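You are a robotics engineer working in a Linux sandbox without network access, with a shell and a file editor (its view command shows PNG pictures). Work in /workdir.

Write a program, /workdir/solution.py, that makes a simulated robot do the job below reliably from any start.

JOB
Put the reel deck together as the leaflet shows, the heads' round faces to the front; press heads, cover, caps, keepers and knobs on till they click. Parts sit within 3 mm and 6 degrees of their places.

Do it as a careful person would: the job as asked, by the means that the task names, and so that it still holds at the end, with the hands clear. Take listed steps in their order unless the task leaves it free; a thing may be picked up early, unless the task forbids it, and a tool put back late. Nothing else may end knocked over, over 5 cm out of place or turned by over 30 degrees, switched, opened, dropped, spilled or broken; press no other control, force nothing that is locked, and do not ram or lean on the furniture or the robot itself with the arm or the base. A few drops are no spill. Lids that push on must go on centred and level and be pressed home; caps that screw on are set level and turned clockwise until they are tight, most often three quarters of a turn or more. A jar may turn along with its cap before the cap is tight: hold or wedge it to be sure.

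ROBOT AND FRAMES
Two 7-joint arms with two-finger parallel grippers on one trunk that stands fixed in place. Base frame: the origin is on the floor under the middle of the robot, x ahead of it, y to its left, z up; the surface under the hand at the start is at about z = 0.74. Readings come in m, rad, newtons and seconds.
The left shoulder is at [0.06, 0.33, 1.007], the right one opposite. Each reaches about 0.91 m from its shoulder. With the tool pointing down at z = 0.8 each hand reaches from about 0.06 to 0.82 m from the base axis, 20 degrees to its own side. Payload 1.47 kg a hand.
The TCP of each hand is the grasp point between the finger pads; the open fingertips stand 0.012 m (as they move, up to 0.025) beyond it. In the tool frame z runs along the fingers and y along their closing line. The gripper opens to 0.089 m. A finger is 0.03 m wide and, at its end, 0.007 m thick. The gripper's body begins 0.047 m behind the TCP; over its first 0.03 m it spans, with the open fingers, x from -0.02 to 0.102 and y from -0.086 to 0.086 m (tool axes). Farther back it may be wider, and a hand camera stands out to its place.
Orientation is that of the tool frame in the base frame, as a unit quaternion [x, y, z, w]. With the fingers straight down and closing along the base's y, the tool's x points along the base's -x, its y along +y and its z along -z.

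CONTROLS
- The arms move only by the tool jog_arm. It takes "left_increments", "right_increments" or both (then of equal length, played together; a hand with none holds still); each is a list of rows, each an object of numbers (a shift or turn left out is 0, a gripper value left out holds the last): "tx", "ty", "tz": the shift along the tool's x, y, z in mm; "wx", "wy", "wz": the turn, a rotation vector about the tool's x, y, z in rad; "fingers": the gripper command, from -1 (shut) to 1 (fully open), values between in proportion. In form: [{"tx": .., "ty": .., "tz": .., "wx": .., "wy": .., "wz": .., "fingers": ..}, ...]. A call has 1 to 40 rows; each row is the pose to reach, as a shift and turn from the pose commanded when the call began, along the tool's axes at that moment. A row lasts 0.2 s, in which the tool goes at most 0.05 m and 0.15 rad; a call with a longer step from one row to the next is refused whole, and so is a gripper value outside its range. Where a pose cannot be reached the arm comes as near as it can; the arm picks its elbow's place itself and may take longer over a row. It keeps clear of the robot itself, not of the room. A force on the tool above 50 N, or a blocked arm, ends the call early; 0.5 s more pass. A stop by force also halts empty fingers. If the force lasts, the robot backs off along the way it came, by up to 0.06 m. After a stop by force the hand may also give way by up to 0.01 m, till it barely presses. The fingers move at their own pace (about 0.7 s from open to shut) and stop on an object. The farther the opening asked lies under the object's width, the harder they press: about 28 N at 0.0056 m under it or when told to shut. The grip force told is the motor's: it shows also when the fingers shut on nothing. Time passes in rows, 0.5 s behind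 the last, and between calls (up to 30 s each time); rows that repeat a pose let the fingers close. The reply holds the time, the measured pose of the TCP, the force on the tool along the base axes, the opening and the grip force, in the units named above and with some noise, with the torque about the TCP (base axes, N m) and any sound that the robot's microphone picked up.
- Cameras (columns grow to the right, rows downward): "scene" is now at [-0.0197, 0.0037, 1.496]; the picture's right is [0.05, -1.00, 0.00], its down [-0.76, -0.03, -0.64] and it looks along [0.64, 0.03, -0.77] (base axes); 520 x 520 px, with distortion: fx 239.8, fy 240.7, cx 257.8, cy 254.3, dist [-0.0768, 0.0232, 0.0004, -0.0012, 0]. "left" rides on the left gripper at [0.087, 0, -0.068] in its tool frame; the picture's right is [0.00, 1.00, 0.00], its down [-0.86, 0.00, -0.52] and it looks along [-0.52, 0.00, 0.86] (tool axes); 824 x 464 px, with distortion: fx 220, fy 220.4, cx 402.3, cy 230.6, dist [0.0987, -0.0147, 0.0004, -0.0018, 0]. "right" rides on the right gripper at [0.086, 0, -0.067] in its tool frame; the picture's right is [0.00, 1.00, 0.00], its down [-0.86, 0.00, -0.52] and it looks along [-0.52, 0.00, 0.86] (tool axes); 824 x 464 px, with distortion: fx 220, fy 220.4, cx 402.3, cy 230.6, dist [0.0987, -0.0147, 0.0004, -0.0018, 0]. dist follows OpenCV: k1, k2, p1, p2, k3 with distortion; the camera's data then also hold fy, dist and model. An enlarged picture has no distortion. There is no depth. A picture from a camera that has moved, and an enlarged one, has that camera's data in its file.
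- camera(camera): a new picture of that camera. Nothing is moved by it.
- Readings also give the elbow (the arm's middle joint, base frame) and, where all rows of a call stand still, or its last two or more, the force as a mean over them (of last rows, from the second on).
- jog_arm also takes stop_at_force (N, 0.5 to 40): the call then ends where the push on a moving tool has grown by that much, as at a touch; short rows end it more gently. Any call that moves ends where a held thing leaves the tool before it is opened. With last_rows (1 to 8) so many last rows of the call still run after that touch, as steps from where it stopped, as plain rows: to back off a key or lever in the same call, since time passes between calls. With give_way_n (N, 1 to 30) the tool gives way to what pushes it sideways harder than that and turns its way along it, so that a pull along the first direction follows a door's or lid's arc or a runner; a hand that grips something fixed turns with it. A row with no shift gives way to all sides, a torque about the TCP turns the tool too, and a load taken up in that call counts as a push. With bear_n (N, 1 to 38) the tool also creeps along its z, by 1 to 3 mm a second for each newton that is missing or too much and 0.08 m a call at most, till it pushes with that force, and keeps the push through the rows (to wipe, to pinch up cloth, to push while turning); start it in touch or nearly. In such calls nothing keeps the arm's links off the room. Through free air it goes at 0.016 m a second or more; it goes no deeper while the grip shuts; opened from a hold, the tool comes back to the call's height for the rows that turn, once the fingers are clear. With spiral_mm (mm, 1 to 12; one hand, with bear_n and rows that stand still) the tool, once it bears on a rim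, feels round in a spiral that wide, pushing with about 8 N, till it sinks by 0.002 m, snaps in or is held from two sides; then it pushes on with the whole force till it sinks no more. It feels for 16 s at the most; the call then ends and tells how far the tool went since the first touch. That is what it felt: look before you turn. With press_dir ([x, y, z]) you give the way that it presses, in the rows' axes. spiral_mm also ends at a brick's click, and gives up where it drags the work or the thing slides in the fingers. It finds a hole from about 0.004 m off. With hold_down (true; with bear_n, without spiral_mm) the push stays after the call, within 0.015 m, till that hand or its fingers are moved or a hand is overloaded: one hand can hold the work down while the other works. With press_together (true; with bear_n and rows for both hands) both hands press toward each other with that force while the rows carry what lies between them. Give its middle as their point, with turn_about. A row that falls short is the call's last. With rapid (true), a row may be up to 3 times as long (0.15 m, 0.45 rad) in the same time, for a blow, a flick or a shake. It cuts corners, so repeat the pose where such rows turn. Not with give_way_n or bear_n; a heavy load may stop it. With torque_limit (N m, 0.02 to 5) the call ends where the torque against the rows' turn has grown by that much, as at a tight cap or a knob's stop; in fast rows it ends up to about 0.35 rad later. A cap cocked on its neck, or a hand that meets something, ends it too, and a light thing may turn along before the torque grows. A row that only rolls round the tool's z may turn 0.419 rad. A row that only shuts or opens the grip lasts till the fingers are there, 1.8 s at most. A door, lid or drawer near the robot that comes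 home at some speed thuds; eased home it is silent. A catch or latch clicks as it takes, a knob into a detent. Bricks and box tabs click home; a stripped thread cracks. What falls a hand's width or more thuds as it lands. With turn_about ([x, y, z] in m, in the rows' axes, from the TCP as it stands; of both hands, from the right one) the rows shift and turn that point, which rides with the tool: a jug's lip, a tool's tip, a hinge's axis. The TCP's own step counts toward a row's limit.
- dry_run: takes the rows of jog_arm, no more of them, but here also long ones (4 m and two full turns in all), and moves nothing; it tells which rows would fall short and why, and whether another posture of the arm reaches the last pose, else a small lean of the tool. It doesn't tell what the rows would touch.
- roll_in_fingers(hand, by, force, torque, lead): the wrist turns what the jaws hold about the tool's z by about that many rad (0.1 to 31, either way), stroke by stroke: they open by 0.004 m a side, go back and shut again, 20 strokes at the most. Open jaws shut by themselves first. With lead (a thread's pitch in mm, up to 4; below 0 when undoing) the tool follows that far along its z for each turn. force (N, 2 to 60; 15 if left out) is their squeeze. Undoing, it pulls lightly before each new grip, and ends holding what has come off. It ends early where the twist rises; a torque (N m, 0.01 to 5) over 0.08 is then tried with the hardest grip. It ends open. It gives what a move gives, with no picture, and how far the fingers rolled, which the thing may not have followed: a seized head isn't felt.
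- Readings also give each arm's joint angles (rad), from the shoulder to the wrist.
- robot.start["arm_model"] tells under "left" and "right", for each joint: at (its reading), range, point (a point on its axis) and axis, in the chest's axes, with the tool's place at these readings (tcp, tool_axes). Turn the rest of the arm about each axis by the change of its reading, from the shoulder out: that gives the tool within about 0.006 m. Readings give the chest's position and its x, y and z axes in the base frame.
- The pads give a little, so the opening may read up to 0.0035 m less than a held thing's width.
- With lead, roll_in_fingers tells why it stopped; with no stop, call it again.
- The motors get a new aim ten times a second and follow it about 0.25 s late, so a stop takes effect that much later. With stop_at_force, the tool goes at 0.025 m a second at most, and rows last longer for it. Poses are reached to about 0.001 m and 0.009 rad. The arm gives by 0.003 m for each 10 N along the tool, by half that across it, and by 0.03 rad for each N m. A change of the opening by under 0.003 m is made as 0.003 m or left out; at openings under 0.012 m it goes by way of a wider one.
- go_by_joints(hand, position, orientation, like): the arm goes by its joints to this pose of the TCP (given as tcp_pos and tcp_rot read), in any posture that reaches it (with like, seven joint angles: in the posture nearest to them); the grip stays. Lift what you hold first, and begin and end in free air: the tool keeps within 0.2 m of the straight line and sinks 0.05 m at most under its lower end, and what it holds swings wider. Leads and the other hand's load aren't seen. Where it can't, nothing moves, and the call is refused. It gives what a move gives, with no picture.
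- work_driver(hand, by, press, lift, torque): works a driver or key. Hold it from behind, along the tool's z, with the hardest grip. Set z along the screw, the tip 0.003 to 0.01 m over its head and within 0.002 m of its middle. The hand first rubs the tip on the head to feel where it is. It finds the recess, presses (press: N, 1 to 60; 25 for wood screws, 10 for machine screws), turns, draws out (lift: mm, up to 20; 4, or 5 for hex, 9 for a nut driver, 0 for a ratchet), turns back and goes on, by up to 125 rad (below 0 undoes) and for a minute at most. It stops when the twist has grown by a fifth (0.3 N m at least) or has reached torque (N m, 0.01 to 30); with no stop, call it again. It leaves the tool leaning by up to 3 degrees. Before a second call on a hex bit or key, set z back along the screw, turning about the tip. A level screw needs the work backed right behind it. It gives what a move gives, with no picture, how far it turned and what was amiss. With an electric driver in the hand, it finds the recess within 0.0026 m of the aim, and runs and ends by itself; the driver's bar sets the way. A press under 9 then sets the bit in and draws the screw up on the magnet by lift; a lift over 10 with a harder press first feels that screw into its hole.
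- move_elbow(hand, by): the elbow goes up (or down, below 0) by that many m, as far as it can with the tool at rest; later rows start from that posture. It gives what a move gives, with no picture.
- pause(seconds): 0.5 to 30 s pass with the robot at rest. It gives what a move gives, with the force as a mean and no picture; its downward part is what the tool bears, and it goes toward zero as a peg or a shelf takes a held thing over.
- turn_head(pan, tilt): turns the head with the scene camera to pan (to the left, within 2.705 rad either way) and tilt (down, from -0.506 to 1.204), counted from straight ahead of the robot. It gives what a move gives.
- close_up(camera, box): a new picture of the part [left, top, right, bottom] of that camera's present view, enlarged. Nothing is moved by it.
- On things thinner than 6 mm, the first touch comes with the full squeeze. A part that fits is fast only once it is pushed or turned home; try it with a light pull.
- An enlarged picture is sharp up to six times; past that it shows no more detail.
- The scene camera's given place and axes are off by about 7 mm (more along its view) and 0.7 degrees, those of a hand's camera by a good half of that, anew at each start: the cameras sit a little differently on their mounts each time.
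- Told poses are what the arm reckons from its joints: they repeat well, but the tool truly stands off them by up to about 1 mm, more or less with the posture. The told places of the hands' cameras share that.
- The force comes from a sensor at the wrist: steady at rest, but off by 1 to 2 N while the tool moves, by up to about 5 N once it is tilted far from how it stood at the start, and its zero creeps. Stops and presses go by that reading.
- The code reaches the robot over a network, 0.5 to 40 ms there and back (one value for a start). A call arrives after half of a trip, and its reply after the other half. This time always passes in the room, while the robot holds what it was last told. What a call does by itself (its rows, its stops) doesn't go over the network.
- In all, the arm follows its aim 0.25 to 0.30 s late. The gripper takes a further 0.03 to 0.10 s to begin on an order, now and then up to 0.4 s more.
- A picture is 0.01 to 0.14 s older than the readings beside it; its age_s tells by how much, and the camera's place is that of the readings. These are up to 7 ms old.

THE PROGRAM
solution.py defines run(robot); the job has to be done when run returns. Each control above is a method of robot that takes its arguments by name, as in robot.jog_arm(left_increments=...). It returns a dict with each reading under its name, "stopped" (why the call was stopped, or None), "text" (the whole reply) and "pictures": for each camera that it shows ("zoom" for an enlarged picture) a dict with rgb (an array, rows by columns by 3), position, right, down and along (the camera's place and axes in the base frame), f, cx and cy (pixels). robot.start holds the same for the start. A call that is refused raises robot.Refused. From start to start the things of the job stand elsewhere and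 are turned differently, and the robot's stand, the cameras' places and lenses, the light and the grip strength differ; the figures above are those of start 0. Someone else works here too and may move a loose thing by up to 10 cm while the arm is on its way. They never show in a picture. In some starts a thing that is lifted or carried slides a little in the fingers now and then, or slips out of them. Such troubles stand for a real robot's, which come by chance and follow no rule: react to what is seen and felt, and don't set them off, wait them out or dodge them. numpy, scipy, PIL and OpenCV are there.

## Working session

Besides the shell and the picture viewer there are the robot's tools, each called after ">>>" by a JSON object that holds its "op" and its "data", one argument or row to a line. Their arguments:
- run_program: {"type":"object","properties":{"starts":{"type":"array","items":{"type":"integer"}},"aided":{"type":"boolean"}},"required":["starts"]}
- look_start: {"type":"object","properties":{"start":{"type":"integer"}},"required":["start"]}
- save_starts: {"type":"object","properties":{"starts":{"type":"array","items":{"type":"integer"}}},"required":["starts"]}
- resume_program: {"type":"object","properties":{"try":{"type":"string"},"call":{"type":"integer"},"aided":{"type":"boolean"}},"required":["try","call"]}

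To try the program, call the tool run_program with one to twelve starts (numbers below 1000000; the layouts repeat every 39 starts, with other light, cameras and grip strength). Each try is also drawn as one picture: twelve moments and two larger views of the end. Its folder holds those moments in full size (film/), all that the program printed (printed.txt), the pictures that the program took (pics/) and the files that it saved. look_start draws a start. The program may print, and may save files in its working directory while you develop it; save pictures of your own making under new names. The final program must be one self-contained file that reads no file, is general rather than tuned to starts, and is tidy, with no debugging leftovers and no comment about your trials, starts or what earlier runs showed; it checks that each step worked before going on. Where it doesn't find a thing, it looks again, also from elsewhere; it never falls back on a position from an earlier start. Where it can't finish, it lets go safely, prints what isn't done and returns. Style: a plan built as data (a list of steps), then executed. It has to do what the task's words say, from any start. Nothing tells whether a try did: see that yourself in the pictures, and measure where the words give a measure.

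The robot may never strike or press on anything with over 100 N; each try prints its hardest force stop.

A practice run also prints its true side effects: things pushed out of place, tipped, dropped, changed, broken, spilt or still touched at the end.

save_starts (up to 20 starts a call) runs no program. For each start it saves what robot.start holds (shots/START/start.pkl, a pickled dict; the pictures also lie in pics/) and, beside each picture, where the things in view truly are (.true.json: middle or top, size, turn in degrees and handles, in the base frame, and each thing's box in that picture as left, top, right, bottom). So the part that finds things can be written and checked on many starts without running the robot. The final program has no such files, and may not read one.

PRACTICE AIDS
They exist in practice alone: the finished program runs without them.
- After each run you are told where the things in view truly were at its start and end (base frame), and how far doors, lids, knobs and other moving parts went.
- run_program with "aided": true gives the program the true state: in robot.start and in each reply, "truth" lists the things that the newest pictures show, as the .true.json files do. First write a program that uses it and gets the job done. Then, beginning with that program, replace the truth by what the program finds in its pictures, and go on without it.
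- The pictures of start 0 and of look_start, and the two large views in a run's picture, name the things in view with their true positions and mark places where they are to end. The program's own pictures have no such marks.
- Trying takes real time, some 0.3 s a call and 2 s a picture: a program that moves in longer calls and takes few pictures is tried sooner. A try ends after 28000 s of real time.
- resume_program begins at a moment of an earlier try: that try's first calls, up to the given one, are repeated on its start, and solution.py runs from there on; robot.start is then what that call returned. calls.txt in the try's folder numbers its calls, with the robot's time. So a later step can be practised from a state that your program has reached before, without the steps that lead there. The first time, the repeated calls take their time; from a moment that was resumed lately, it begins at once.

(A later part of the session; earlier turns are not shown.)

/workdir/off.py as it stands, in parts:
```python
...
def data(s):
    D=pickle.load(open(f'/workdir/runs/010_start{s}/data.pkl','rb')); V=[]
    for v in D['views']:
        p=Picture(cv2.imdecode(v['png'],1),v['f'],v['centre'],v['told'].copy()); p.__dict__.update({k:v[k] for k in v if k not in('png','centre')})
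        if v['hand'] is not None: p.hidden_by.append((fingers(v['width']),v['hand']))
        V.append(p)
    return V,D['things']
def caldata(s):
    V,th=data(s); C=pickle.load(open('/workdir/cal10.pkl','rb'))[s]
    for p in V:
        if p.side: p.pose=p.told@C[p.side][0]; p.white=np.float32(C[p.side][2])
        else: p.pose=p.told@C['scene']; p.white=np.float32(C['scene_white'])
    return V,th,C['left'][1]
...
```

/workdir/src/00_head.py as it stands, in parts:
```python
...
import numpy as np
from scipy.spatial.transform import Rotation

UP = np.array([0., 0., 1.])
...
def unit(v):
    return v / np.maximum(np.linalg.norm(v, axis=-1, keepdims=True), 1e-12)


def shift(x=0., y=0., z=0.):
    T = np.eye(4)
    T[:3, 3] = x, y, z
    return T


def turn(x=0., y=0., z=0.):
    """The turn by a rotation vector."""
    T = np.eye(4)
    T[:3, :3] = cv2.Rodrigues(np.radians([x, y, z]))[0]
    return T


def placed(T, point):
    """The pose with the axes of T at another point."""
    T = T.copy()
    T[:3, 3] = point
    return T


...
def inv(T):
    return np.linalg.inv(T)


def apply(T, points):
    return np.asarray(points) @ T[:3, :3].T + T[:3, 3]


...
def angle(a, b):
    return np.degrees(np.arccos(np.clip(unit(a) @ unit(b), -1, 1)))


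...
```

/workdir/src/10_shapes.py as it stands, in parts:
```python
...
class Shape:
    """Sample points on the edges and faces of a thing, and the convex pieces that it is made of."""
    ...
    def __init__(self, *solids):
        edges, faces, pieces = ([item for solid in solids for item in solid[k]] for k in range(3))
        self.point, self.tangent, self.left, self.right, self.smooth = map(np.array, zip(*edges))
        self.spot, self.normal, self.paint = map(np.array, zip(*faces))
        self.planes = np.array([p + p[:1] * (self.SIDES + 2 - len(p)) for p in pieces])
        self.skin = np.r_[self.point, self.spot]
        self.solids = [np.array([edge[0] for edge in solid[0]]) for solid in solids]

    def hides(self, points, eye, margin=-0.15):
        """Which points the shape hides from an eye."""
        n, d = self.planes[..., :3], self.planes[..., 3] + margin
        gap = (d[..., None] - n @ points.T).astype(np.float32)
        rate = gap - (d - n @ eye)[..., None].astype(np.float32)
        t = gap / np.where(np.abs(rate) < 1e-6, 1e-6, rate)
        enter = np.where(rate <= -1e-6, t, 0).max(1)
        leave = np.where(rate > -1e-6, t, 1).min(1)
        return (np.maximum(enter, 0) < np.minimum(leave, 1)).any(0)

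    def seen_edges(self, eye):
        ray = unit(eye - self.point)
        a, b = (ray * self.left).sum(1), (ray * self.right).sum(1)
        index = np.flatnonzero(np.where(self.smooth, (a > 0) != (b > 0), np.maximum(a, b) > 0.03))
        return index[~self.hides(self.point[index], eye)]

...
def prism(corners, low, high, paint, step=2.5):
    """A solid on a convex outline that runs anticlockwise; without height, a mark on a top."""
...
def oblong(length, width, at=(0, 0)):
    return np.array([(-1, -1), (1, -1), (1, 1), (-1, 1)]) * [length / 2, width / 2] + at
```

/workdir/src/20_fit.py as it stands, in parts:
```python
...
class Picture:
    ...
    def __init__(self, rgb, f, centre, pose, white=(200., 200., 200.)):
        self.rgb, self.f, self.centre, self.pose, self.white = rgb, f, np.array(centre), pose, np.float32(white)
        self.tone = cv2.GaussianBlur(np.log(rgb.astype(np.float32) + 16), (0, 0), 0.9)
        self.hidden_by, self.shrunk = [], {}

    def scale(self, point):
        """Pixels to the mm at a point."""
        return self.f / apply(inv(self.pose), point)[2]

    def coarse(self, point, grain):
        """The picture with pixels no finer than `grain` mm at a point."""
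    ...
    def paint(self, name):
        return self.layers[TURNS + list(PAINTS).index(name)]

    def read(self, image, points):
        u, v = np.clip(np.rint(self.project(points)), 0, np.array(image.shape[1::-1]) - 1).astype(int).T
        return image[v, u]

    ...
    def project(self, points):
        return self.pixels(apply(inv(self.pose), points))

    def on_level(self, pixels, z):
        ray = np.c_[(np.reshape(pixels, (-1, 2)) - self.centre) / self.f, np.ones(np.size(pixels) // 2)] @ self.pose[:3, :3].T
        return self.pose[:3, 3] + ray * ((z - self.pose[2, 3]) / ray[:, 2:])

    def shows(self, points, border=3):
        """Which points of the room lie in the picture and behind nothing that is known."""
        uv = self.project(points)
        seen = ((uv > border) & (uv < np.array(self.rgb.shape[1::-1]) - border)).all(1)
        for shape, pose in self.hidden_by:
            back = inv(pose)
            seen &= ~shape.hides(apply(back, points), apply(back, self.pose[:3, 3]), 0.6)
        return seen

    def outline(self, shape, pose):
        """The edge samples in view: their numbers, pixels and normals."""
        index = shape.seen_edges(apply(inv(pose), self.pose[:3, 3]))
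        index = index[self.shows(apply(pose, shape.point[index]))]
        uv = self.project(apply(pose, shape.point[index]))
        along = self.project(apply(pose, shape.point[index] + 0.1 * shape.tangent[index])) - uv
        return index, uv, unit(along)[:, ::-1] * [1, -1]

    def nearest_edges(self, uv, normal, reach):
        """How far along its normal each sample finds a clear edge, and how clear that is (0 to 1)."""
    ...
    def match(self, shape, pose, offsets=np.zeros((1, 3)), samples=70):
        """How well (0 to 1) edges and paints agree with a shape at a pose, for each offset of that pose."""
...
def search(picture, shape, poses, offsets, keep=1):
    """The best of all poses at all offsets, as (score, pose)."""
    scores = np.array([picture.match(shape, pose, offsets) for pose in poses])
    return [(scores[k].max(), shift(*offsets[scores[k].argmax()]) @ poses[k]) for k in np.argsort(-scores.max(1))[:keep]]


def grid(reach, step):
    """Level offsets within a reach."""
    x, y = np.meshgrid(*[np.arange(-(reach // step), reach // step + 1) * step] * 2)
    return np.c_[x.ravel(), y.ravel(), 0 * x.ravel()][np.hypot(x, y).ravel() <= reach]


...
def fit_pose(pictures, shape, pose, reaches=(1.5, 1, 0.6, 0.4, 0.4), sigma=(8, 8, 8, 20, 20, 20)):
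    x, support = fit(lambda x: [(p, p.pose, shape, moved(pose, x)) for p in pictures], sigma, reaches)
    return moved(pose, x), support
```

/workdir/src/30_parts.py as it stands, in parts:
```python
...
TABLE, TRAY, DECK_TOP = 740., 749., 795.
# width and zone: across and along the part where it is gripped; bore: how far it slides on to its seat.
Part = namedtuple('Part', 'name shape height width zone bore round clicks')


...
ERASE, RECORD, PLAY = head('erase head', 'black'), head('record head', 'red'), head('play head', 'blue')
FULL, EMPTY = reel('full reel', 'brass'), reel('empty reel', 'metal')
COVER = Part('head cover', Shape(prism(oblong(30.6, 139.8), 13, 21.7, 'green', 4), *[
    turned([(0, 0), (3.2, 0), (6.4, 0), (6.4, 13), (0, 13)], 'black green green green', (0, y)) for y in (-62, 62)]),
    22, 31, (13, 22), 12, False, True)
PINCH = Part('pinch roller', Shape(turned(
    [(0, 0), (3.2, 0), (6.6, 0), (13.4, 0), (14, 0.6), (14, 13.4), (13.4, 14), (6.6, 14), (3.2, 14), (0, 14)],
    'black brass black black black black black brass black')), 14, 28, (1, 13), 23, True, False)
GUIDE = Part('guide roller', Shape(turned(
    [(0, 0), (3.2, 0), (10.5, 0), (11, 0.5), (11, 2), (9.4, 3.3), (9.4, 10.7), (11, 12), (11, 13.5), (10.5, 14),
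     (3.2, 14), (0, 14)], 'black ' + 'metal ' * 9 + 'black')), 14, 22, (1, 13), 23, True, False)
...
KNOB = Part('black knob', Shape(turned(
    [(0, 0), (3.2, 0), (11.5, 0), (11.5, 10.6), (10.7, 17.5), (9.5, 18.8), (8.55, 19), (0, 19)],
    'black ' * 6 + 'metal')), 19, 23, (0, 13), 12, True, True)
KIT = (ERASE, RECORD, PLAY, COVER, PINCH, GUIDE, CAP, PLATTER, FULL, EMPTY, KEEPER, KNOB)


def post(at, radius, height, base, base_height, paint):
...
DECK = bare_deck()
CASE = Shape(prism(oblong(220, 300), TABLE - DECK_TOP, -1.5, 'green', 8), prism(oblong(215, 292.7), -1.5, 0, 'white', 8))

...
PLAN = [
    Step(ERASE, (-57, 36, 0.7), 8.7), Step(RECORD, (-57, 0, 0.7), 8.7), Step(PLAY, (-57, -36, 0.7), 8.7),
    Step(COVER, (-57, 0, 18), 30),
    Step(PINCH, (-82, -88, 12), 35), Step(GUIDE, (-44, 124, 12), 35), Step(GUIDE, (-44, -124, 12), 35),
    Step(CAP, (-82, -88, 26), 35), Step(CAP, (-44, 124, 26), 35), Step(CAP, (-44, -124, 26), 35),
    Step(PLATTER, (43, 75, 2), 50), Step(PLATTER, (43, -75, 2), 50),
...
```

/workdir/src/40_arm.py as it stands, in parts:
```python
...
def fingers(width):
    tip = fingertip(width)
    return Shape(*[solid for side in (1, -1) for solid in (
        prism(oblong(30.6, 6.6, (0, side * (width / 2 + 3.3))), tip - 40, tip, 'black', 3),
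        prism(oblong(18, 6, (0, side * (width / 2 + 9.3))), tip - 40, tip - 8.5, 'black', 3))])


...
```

```bash
cd /workdir
python - <<'E'
s=open('src/10_shapes.py').read()
s=s.replace('''        self.solids = [np.array([edge[0] for edge in solid[0]]) for solid in solids]
''','''        self.solids = [np.array([edge[0] for edge in solid[0]]) for solid in solids]
        self.middle = (self.point.min(0) + self.point.max(0)) / 2
        self.radius = np.linalg.norm(self.point - self.middle, axis=1).max()
''')
a=s.index('        n, d = self.planes'); b=s.index('    def seen_edges')
s=s[:a]+'''        hidden = np.linalg.norm(np.cross(unit(points - eye), self.middle - eye), axis=1) < self.radius + 2
        n, d = self.planes[..., :3], self.planes[..., 3] + margin
        gap = (d[..., None] - n @ points[hidden].T).astype(np.float32)
        rate = gap - (d - n @ eye)[..., None].astype(np.float32)
        t = gap / np.where(np.abs(rate) < 1e-6, 1e-6, rate)
        enter = np.where(rate <= -1e-6, t, 0).max(1)
        leave = np.where(rate > -1e-6, t, 1).min(1)
        hidden[hidden] = (np.maximum(enter, 0) < np.minimum(leave, 1)).any(0)
        return hidden

'''+s[b:]
open('src/10_shapes.py','w').write(s)

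s=open('src/20_fit.py').read()
a=s.index('    def shows('); b=s.index('    def outline')
s=s[:a]+'''    def shows(self, points, border=3):
        """Which points of the room lie in the picture and behind nothing that is known."""
        uv = self.project(points)
        seen = ((uv > border) & (uv < np.array(self.rgb.shape[1::-1]) - border)).all(1)
        for shape, pose in self.hidden_by:
            back = inv(pose)
            seen[seen] = ~shape.hides(apply(back, points[seen]), apply(back, self.pose[:3, 3]), 0.6)
        return seen

    def behind(self, others, point, radius):
        """Notes which of the (shape, pose) pairs may hide something within a radius of a point."""
        ray = unit(point - self.pose[:3, 3])
        self.hidden_by = self.own + [
            (shape, pose) for shape, pose in others
            if np.linalg.norm(np.cross(ray, apply(pose, shape.middle) - point)) < shape.radius + radius]
        return self

'''+s[b:]
s=s.replace("self.hidden_by, self.shrunk = [], {}","self.own, self.hidden_by, self.shrunk = [], [], {}")
open('src/20_fit.py','w').write(s)

s=open('src/30_parts.py').read()
s=s.replace('''CASE = Shape(''','''LEAFLET = Shape(prism(oblong(306, 408, (153, 0)), -1, 0, 'white', 16))
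CASE = Shape(''')
open('src/30_parts.py','w').write(s)
s=open('src/00_head.py').read().replace('from scipy.spatial','from scipy.optimize import linear_sum_assignment\nfrom scipy.spatial')
open('src/00_head.py','w').write(s)
s=open('off.py').read().replace("p.hidden_by.append((fingers(v['width']),v['hand']))","p.own=[(fingers(v['width']),v['hand'])]; p.hidden_by=list(p.own)")
open('off.py','w').write(s)
E
cat > src/50_bench.py <<'E'


# ---------------------------------------------------------------- finding parts in pictures

class Thing:
    """A part at a pose, and how well a picture bore that out."""

    def __init__(self, part, pose, score=1.):
        self.part, self.pose, self.score = part, pose, score

    @property
    def middle(self):
        return apply(self.pose, UP * self.part.height / 2)

    @property
    def tilt(self):
        return min(angle(self.pose[:3, 2], UP * side) for side in ((1, -1) if self.part in REVERSIBLE else (1,)))

    def overlaps(self, other):
        return np.linalg.norm((self.middle - other.middle)[:2]) < 0.4 * (self.part.width + other.part.width)


def rests(part):
    """The ways in which a part may stand, lean or lie, as turns."""
    if part.round:
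        tilts = (30, 90, 150) if part.width < 30 else (15,)
        ways = [turn(z=a) @ turn(y=tilt) for tilt in tilts for a in range(0, 360, 20 if tilt == 90 else 45)]
        return ways + [np.eye(4), turn(x=180)]
    if part is COVER:
        return [turn(z=a) @ turn(y=tilt) for tilt in (0, 55, -55) for a in range(0, 180, 10 if tilt else 5)]
    return [turn(z=a) @ down for down in (np.eye(4), turn(y=-90), turn(y=90), turn(x=90), turn(x=-90), turn(x=180))
            for a in range(0, 360, 15)]


def set_on(part, axes, point):
    """The pose with these axes whose middle is over a point and whose lowest spot is level with it."""
    middle = axes[:3, 2] * part.height / 2
    return placed(axes, point - [middle[0], middle[1], (part.shape.skin @ axes[2, :3]).min()])


def blobs(picture, part, scale):
    """Pixels at which a patch of the part's paints and size shows, the clearest first."""
    paints = {'black'} if part in (FULL, EMPTY) else set(part.shape.paint) - {'any', 'brass'}
    share = np.max([picture.paint(name) for name in paints], axis=0)
    sigma = 0.33 * scale * (60 if part is COVER else part.width)
    stands_out = cv2.GaussianBlur(share, (0, 0), sigma) - cv2.GaussianBlur(share, (0, 0), 2 * sigma)
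    peak = stands_out == cv2.dilate(stands_out, np.ones((2 * int(sigma) + 3,) * 2, np.uint8))
    v, u = np.nonzero(peak & (stands_out > 0.1))
    return np.c_[u, v][np.argsort(-stands_out[v, u])]


def agreement(pictures, part, pose):
    return np.mean([p.coarse(pose[:3, 3], 0.4).match(part.shape, pose, samples=300)[0] for p in pictures])


def examine(picture, part, point, keep=4):
    """The likeliest ways in which the part rests near a point of the ground, as far as one picture tells."""
    grain = 2.5 if part.shape.radius > 40 else 1.
    offsets = grid(30 if part is COVER else 5 + 0.15 * part.width, 1.4 * grain)
    found = []
    for score, pose in search(picture.coarse(point, grain), part.shape,
                              [set_on(part, axes, point) for axes in rests(part)], offsets, keep):
        if score > 0.3:
            pose, _ = fit_pose([picture], part.shape, pose, np.array([2, 1.5, 1, 0.7]) * grain, (3, 3, 0.1, 12, 12, 12))
            found.append(Thing(part, pose, agreement([picture], part, pose)))
    return sorted(found, key=lambda thing: -thing.score)


def plate_colour(pictures, deck):
    spots = apply(deck, grid(95, 10))
    return np.median(np.concatenate([p.read(p.rgb, spots[p.shows(spots)]) for p in pictures]), axis=0)


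def find_deck(picture):
    """The deck's pose in a wide picture of the table, or None."""
    pixels = picture.rgb.reshape(-1, 3)
    picture.white = np.float32(np.median(pixels[pixels.min(1) >= np.percentile(pixels.min(1), 90)], axis=0))
    middle = np.array([650, 0, DECK_TOP])
    _, case = search(picture.coarse(middle, 5), CASE, [shift(*middle) @ turn(z=a) for a in range(0, 180, 4)], grid(240, 6))[0]
    case, _ = fit_pose([picture], CASE, case, (8, 6, 4, 3, 2), (10, 10, 0.1, 0.1, 0.1, 5))
    ways = [fit_pose([picture], DECK, case @ turn(z=a), (4, 3, 2, 2), (5, 5, 0.1, 0.1, 0.1, 2))[0] for a in (0, 180)]
    scores = [picture.match(DECK, pose, samples=600)[0] for pose in ways]
    return ways[np.argmax(scores)] if max(scores) > 0.42 else None


# ---------------------------------------------------------------- the bench

class Relief:
    """Heights over the table, on a grid."""
    CELL, CORNER, SIZE = 1.5, np.float32([150, -900]), (640, 1200)

    def __init__(self, z=TABLE):
        self.z = np.full(self.SIZE, z, np.float32)

    def cells(self, points):
        return np.clip((points[..., :2] - self.CORNER) / self.CELL + 0.5, 0, np.float32(self.SIZE) - 1).astype(np.int32)

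    def points(self, mask, z):
        return np.c_[np.argwhere(mask) * self.CELL + self.CORNER, np.full(np.count_nonzero(mask), z)]

    def at(self, points):
        cells = self.cells(points)
        return self.z[cells[..., 0], cells[..., 1]]

    def add(self, points):
        """Raises the ground under the hull of the points to the highest of them."""
        cells = self.cells(points)
        (a, b), (c, d) = cells.min(0), cells.max(0) + 1
        block = np.zeros((c - a, d - b), np.float32)
        cv2.fillConvexPoly(block, cv2.convexHull((cells - (a, b))[:, ::-1].astype(np.int32)), float(points[:, 2].max()))
        self.z[a:c, b:d] = np.maximum(self.z[a:c, b:d], block)

    def grown(self, margin):
        size = 2 * int(round(margin / self.CELL)) + 1
        return Relief(cv2.dilate(self.z, cv2.getStructuringElement(cv2.MORPH_ELLIPSE, (size, size))))


class Bench:
    """What is known of the table: the deck, the trays, the leaflet, and the loose and the mounted parts."""

    def __init__(self, deck):
        self.deck, self.loose, self.done, self.doubted = deck, [], [], []
        self.ground, self.rails, self.leaflet = Relief(), Relief(), []
        self.middle = np.r_[deck[:2, 3], TRAY]
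        self.tiles = self.middle + [(x, y, 0) for y in (430, 160, -160, -430) for x in (-120, 110)]

    def mounted(self, deck):
        return [(step.part.shape, deck @ shift(*step.seat)) for step in self.done]

    def known(self, but=None):
        """All known things but one, as (shape, pose)."""
        return ([(CASE, self.deck), (DECK, self.deck)] + self.mounted(self.deck) + self.leaflet
                + [(thing.part.shape, thing.pose) for thing in self.loose if thing is not but])

    def relief(self, but=None):
        relief = Relief(np.maximum(self.ground.z, self.rails.z))
        for shape, pose in self.known(but):
            for solid in shape.solids if shape is not LEAFLET else [shape.skin[shape.skin[:, 0] < x] for x in range(20, 321, 20)]:
                points = apply(pose, solid)
                relief.add(points if shape is not LEAFLET else np.r_[points[points[:, 2] > points[:, 2].max() - 25] - [8, 0, 0], points + [150, 0, 0]])
        return relief

    def tile_of(self, points):
        return np.linalg.norm(points[:, None, :2] - self.tiles[:, :2], axis=2).argmin(1)

    def painted(self, pictures, paint, mask, z):
        """In which cells of a mask a paint shows at a height."""
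        points = self.ground.points(mask, z)
        tile, there = self.tile_of(points), np.zeros(len(points), bool)
        for k, picture in enumerate(pictures):
            index = np.flatnonzero(tile == k)
            index = index[picture.read(picture.paint(paint), points[index]) > 0.5]
            there[index] = picture.shows(points[index])
        found = np.zeros(Relief.SIZE, np.uint8)
        found[mask] = there
        return cv2.morphologyEx(found, cv2.MORPH_OPEN, np.ones((3, 3)))

    def find_furniture(self, wide, pictures):
        """Enters the trays by their red mats, and the leaflet that stands behind them."""
        near = Relief(0)
        near.add(np.c_[oblong(560, 1200, self.middle[:2]), np.ones(4)])
        _, label, stats, _ = cv2.connectedComponentsWithStats(self.painted(pictures, 'mat', near.z > 0, TRAY))
        trays = []
        for k in 1 + np.argsort(-stats[1:, cv2.CC_STAT_AREA])[:2]:
            middle, size, slant = cv2.minAreaRect(np.float32(self.ground.points(label == k, 0)[:, :2]))
            trays.append(np.c_[cv2.boxPoints((middle, np.add(size, 12), slant)), [TRAY] * 4])
            self.ground.add(trays[-1])
        if len(trays) == 2:
            self.middle = np.mean(trays, axis=(0, 1))
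        foot = self.middle + [200, 0, TABLE - TRAY]
        wide.behind([(CASE, self.deck)], foot, 400)
        poses = [shift(*foot) @ turn(z=a) @ turn(y=-74) for a in range(-6, 7, 2)]
        self.leaflet = [(LEAFLET, search(wide.coarse(foot, 3), LEAFLET, poses, grid(70, 3))[0][1])]

    def find_rails(self, pictures):
        """Enters the wooden rails on the trays."""
        for picture, tile in zip(pictures, self.tiles):
            picture.behind(self.known(), tile, 220)
        inside = cv2.erode(self.ground.z, np.ones((19, 19))) > TABLE
        self.rails.z[self.painted(pictures, 'wood', inside, TRAY + 10) > 0] = TRAY + 10

    def spots(self, picture, part, centre, radius, known):
        """Points of the ground near a centre on which the part may lie, by the patches of its paints."""
        rough = picture.behind(known, centre, radius).coarse(centre, 1.5)
        pixels, rise = blobs(rough, part, rough.scale(centre))[:40], 0.6 * part.height
        points = rough.on_level(pixels, DECK_TOP + rise)
        off_deck = (np.abs(apply(inv(self.deck), points)[:, :2]) > (110, 150)).any(1)
        points[off_deck] = rough.on_level(pixels[off_deck], TRAY + rise)
        off_tray = off_deck & (self.ground.at(points) < TRAY)
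        points[off_tray] = rough.on_level(pixels[off_tray], TABLE + rise)
        near = (np.linalg.norm((points - centre)[:, :2], axis=1) < radius) & rough.shows(points)
        on_table = (np.abs(points - self.middle - [25, 0, 0])[:, :2] < (265, 640)).all(1)
        return points[near & on_table] - UP * rise

    def survey(self, pictures, wanted):
        """Finds the wanted parts anew in pictures of the tiles: the large ones first, then the small."""
        self.loose = []
        for large in (True, False):
            parts = [part for part in wanted if (part.shape.radius > 25) == large]
            known, finds = self.known(), []
            for k, picture in enumerate(pictures):
                for part in (part for part in KIT if part in parts):
                    points = self.spots(picture, part, self.tiles[k], 230, known)
                    for point in points[self.tile_of(points) == k][:10]:
                        finds += examine(picture.behind(known, point, part.shape.radius), part, point)[:1]
            self.loose += self.assign(finds, parts)

    def assign(self, finds, parts):
        """Shares the finds out among the parts, at most one to a place."""
        for thing in finds:
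            thing.score -= 0.15 * sum(other.part is thing.part and other.overlaps(thing) for other in self.doubted)
        places = []
        for thing in sorted(finds, key=lambda thing: -thing.score):
            place = next((place for place in places if place[0].overlaps(thing)), None)
            if place:
                place.append(thing)
            else:
                places.append([thing])
        table = [[next((thing for thing in place if thing.part is part), None) for part in parts] for place in places]
        gain = np.reshape([max(thing.score - 0.4, 0) if thing else 0 for row in table for thing in row], (len(places), len(parts)))
        return [table[i][j] for i, j in zip(*linear_sum_assignment(gain, maximize=True)) if gain[i, j] > 0]
E
python - <<'E'
s=open('/workdir/src/30_parts.py').read()
s=s.replace('''Part = namedtuple('Part', 'name shape height width zone bore round clicks')
''','''Part = namedtuple('Part', 'name shape height width zone bore round clicks')
''').replace('''KEEPER, KNOB)
''','''KEEPER, KNOB)
HEADS, REVERSIBLE = (ERASE, RECORD, PLAY), (PINCH, GUIDE)
''',1)
open('/workdir/src/30_parts.py','w').write(s)
E
cat > t8.py <<'E'
exec(open('off.py').read())
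import time
for s in map(int,sys.argv[1:]):
    V,th,deck=caldata(s); t0=time.time(); B=Bench(deck); P=V[1:9]
    B.find_furniture(V[0],P); t1=time.time()
    keep=[]; old=B.assign
    def spy(f,p): keep.extend(f); return old(f,p)
    B.assign=spy
    B.survey(P,[st.part for st in PLAN]); t2=time.time(); B.find_rails(P)
    out=[]; E=[]
    for f in B.loose:
        ts=[t for t in th if t['name']==f.part.name]
        if not ts: out.append('%s %.2f/%d'%(f.part.name[:4],f.score,f.tilt)); continue
        t=min(ts,key=lambda t:np.linalg.norm(np.array(t['centre'])*1000-f.middle)); e=f.middle-np.array(t['centre'])*1000; E.append(e)
        tt=min(t['tilt'],180-t['tilt']) if f.part in REVERSIBLE else t['tilt']
        if np.linalg.norm(e)>5 or abs(f.tilt-tt)>8 or f.score<.7: out.append('%s %.2f/%d(%d)%s'%(f.part.name,f.score,f.tilt,tt,e.round().astype(int).tolist()))
    junk=[f for f in keep if not any(f.overlaps(g) for g in B.loose)]; j=max(junk,key=lambda f:f.score)
    print(s,len(B.loose),len(keep),'%.1f %.1f %.1fs'%(t1-t0,t2-t1,time.time()-t2),'junk',j.part.name,round(j.score,2),(j.middle-B.middle).round(),'leaf',(B.leaflet[0][1][:2,3]-B.middle[:2]).round(),out)
    pickle.dump((B.ground.z,B.rails.z,B.middle,B.leaflet[0][1],[(f.part.name,f.pose,f.score) for f in B.loose]),open(f'v/bench{s}.pkl','wb'))
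E
export OMP_NUM_THREADS=1 OPENBLAS_NUM_THREADS=1; (python t8.py 1 2 4 5 9 12 > v/o1 2>&1 & python t8.py 13 15 17 20 22 23 > v/o2 2>&1; wait); cat v/o1 v/o2
```

```text
1 18 358 0.9 40.5 0.1s junk pinch roller 0.78 [ 11. 268.   7.] leaf [206. -24.] ['head 0.81/0', 'full reel 0.45/13(0)[-322, -642, 8]', 'roller cap 0.85/30(0)[-2, -1, 3]', 'reel keeper 0.83/2(0)[2, -2, -9]', 'roller cap 0.80/29(0)[-3, -1, 3]', 'pinch roller 0.80/89(0)[-256, 188, -2]', 'play 0.52/91', 'reco 0.64/1']
2 18 327 0.7 35.8 0.1s junk roller cap 0.74 [  26. -141.   54.] leaf [206.   6.] ['head 0.71/3', 'full reel 0.69/174(0)[-8, -2, 1]', 'black knob 0.69/88(0)[-115, -794, -6]', 'play 0.66/3', 'reco 0.62/1']
4 18 349 0.7 47.7 0.1s junk pinch roller 0.84 [-242.  477.    5.] leaf [209. -30.] ['reel platter 0.90/1(0)[-6, 3, 0]', 'empty reel 0.80/1(0)[-7, 3, 0]', 'head 0.77/1', 'full reel 0.74/178(0)[-13, -8, 1]', 'roller cap 0.77/93(0)[-1, -458, 47]', 'erase head 0.71/87(90)[-8, 3, 2]', 'play 0.68/1', 'reco 0.59/1']
5 18 290 0.7 39.3 0.1s junk pinch roller 0.74 [-20. -22.  58.] leaf [227.  -9.] ['reel platter 0.88/12(12)[-5, -1, 1]', 'head 0.73/1', 'full reel 0.73/179(0)[-14, -8, 1]', 'reco 0.71/91', 'play 0.69/1']
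9 18 332 0.7 47.2 0.1s junk pinch roller 0.88 [-237.  477.    5.] leaf [239. -21.] ['empty reel 0.78/178(0)[-13, 6, 1]', 'head 0.72/5', 'full reel 0.62/177(0)[-7, -7, 1]', 'roller cap 0.75/86(0)[-42, -358, 48]', 'reco 0.72/84', 'play 0.67/1']
12 18 326 0.7 48.8 0.1s junk guide roller 0.86 [-21. 188.   7.] leaf [239. -42.] ['full reel 0.74/179(0)[-10, -7, 1]', 'head 0.68/0', 'guide roller 0.87/39(0)[248, -346, -4]', 'pinch roller 0.79/89(0)[-140, -907, -2]', 'reco 0.75/87', 'play 0.72/1', 'erase head 0.63/89(90)[85, -94, 0]']
13 18 300 0.8 34.5 0.1s junk roller cap 0.82 [225. 166.  -0.] leaf [206.   3.] ['head 0.81/2', 'play 0.71/1', 'reco 0.63/92']
15 18 326 0.8 41.6 0.1s junk roller cap 0.79 [ 235. -222.   -2.] leaf [227. -12.] ['head 0.69/3', 'play 0.70/2', 'reco 0.63/0', 'erase head 0.58/4(90)[147, 543, 5]']
17 18 386 0.6 53.9 0.1s junk pinch roller 0.74 [-231. -470.    5.] leaf [251.  -9.] ['reel platter 0.91/1(0)[5, 1, 0]', 'head 0.79/3', 'full reel 0.71/0(0)[8, 2, 1]', 'roller cap 0.94/1(0)[8, 3, 0]', 'roller cap 0.93/1(0)[6, 3, 0]', 'guide roller 0.92/1(0)[6, 2, 0]', 'pinch roller 0.91/0(0)[6, 2, 0]', 'black knob 0.90/1(0)[7, 3, 1]', 'black knob 0.89/1(0)[7, 4, 0]', 'roller cap 0.89/1(0)[6, 2, 0]', 'reel keeper 0.87/2(0)[5, 2, 0]', 'play 0.72/1', 'guide roller 0.71/30(0)[294, -354, -5]', 'reco 0.66/0']
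20 18 346 0.8 53.7 0.1s junk black knob 0.8 [-242.  -38.    2.] leaf [236. -27.] ['head 0.79/2', 'full reel 0.73/177(0)[-9, -6, 1]', 'erase head 0.67/90(90)[1, -3, 0]', 'play 0.72/1', 'reco 0.64/1']
22 18 372 0.7 49.4 0.1s junk pinch roller 0.86 [-241.  477.    5.] leaf [239. -12.] ['head 0.79/3', 'full reel 0.66/178(0)[-14, -10, 1]', 'roller cap 0.76/149(0)[343, -319, -6]', 'roller cap 0.74/141(0)[333, -452, -6]', 'play 0.72/1', 'reco 0.66/1']
23 18 285 0.6 39.2 0.1s junk pinch roller 0.82 [-240. -473.    5.] leaf [209.  -9.] ['head 0.74/1', 'play 0.72/2', 'reco 0.60/1']
```

```bash
cd /workdir; ls -la . src dev; wc -l src/*.py
```

```text
.:
total 15736
drwxr-xr-x  9 agent agent     4096 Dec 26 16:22 .
drwxr-xr-x 22 root  root      4096 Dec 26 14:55 ..
-rw-r--r--  1 agent agent     3269 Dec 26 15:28 ba.py
-rw-r--r--  1 agent agent 15924972 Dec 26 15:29 cal0.pkl
-rw-r--r--  1 agent agent      358 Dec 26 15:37 cal1.pkl
-rw-r--r--  1 agent agent    11911 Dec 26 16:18 cal10.pkl
-rw-r--r--  1 agent agent    14772 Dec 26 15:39 cal2.pkl
-rw-r--r--  1 agent agent      991 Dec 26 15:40 cal3.pkl
drwxr-xr-x  2 agent agent     4096 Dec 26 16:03 dev
-rw-r--r--  1 agent agent        0 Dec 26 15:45 log.txt
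-rw-r--r--  1 agent agent     1946 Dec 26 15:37 m1.py
-rw-r--r--  1 agent agent      610 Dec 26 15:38 m2.py
-rw-r--r--  1 agent agent     1048 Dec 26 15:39 m3.py
-rw-r--r--  1 agent agent     3272 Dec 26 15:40 m4.py
-rw-r--r--  1 agent agent     1121 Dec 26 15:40 m5.py
-rw-r--r--  1 agent agent      333 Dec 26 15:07 mont.py
-rw-r--r--  1 agent agent     4430 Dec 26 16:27 off.py
drwxr-xr-x  2 agent agent     4096 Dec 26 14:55 pics
drwxr-xr-x 32 agent agent     4096 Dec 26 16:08 runs
drwxr-xr-x 28 agent agent     4096 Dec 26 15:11 shots
-rw-r--r--  1 agent agent    30466 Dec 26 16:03 solution.py
drwxr-xr-x  2 agent agent     4096 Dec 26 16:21 src
drwxr-xr-x  3 agent agent     4096 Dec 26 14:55 start0
-rw-r--r--  1 agent agent      595 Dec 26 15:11 t1.py
-rw-r--r--  1 agent agent      942 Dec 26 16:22 t10.py
-rw-r--r--  1 agent agent      915 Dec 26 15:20 t2.py
-rw-r--r--  1 agent agent      659 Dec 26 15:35 t3.py
-rw-r--r--  1 agent agent      903 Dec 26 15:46 t4.py
-rw-r--r--  1 agent agent     2152 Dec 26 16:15 t5.py
-rw-r--r--  1 agent agent     1005 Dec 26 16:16 t6.py
-rw-r--r--  1 agent agent     1654 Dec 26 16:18 t7.py
-rw-r--r--  1 agent agent     1352 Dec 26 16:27 t8.py
-rw-r--r--  1 agent agent     1101 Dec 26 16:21 t9.py
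drwxr-xr-x  2 agent agent     4096 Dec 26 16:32 v

dev:
total 56
drwxr-xr-x 2 agent agent 4096 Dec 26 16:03 .
drwxr-xr-x 9 agent agent 4096 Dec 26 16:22 ..
-rw-r--r-- 1 agent agent 1121 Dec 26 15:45 dbg.py
-rw-r--r-- 1 agent agent  692 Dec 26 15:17 e1.py
-rw-r--r-- 1 agent agent 1042 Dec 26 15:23 e2.py
-rw-r--r-- 1 agent agent 1711 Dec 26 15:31 e3.py
-rw-r--r-- 1 agent agent 4870 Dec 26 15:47 e4.py
-rw-r--r-- 1 agent agent 2876 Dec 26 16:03 e5.py
-rw-r--r-- 1 agent agent 2831 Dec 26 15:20 kin.py
-rw-r--r-- 1 agent agent 6435 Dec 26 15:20 l.py
-rw-r--r-- 1 agent agent 3604 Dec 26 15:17 lib0.py
-rw-r--r-- 1 agent agent 1154 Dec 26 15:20 lib1.py

src:
total 64
drwxr-xr-x 2 agent agent  4096 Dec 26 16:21 .
drwxr-xr-x 9 agent agent  4096 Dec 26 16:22 ..
-rw-r--r-- 1 agent agent  1760 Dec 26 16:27 00_head.py
-rw-r--r-- 1 agent agent  5657 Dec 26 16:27 10_shapes.py
-rw-r--r-- 1 agent agent 10231 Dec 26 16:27 20_fit.py
-rw-r--r-- 1 agent agent  5159 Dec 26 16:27 30_parts.py
-rw-r--r-- 1 agent agent  9715 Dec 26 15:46 40_arm.py
-rw-r--r-- 1 agent agent 11408 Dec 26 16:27 50_bench.py
   71 src/00_head.py
  105 src/10_shapes.py
  186 src/20_fit.py
   89 src/30_parts.py
  204 src/40_arm.py
  221 src/50_bench.py
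  876 total
```

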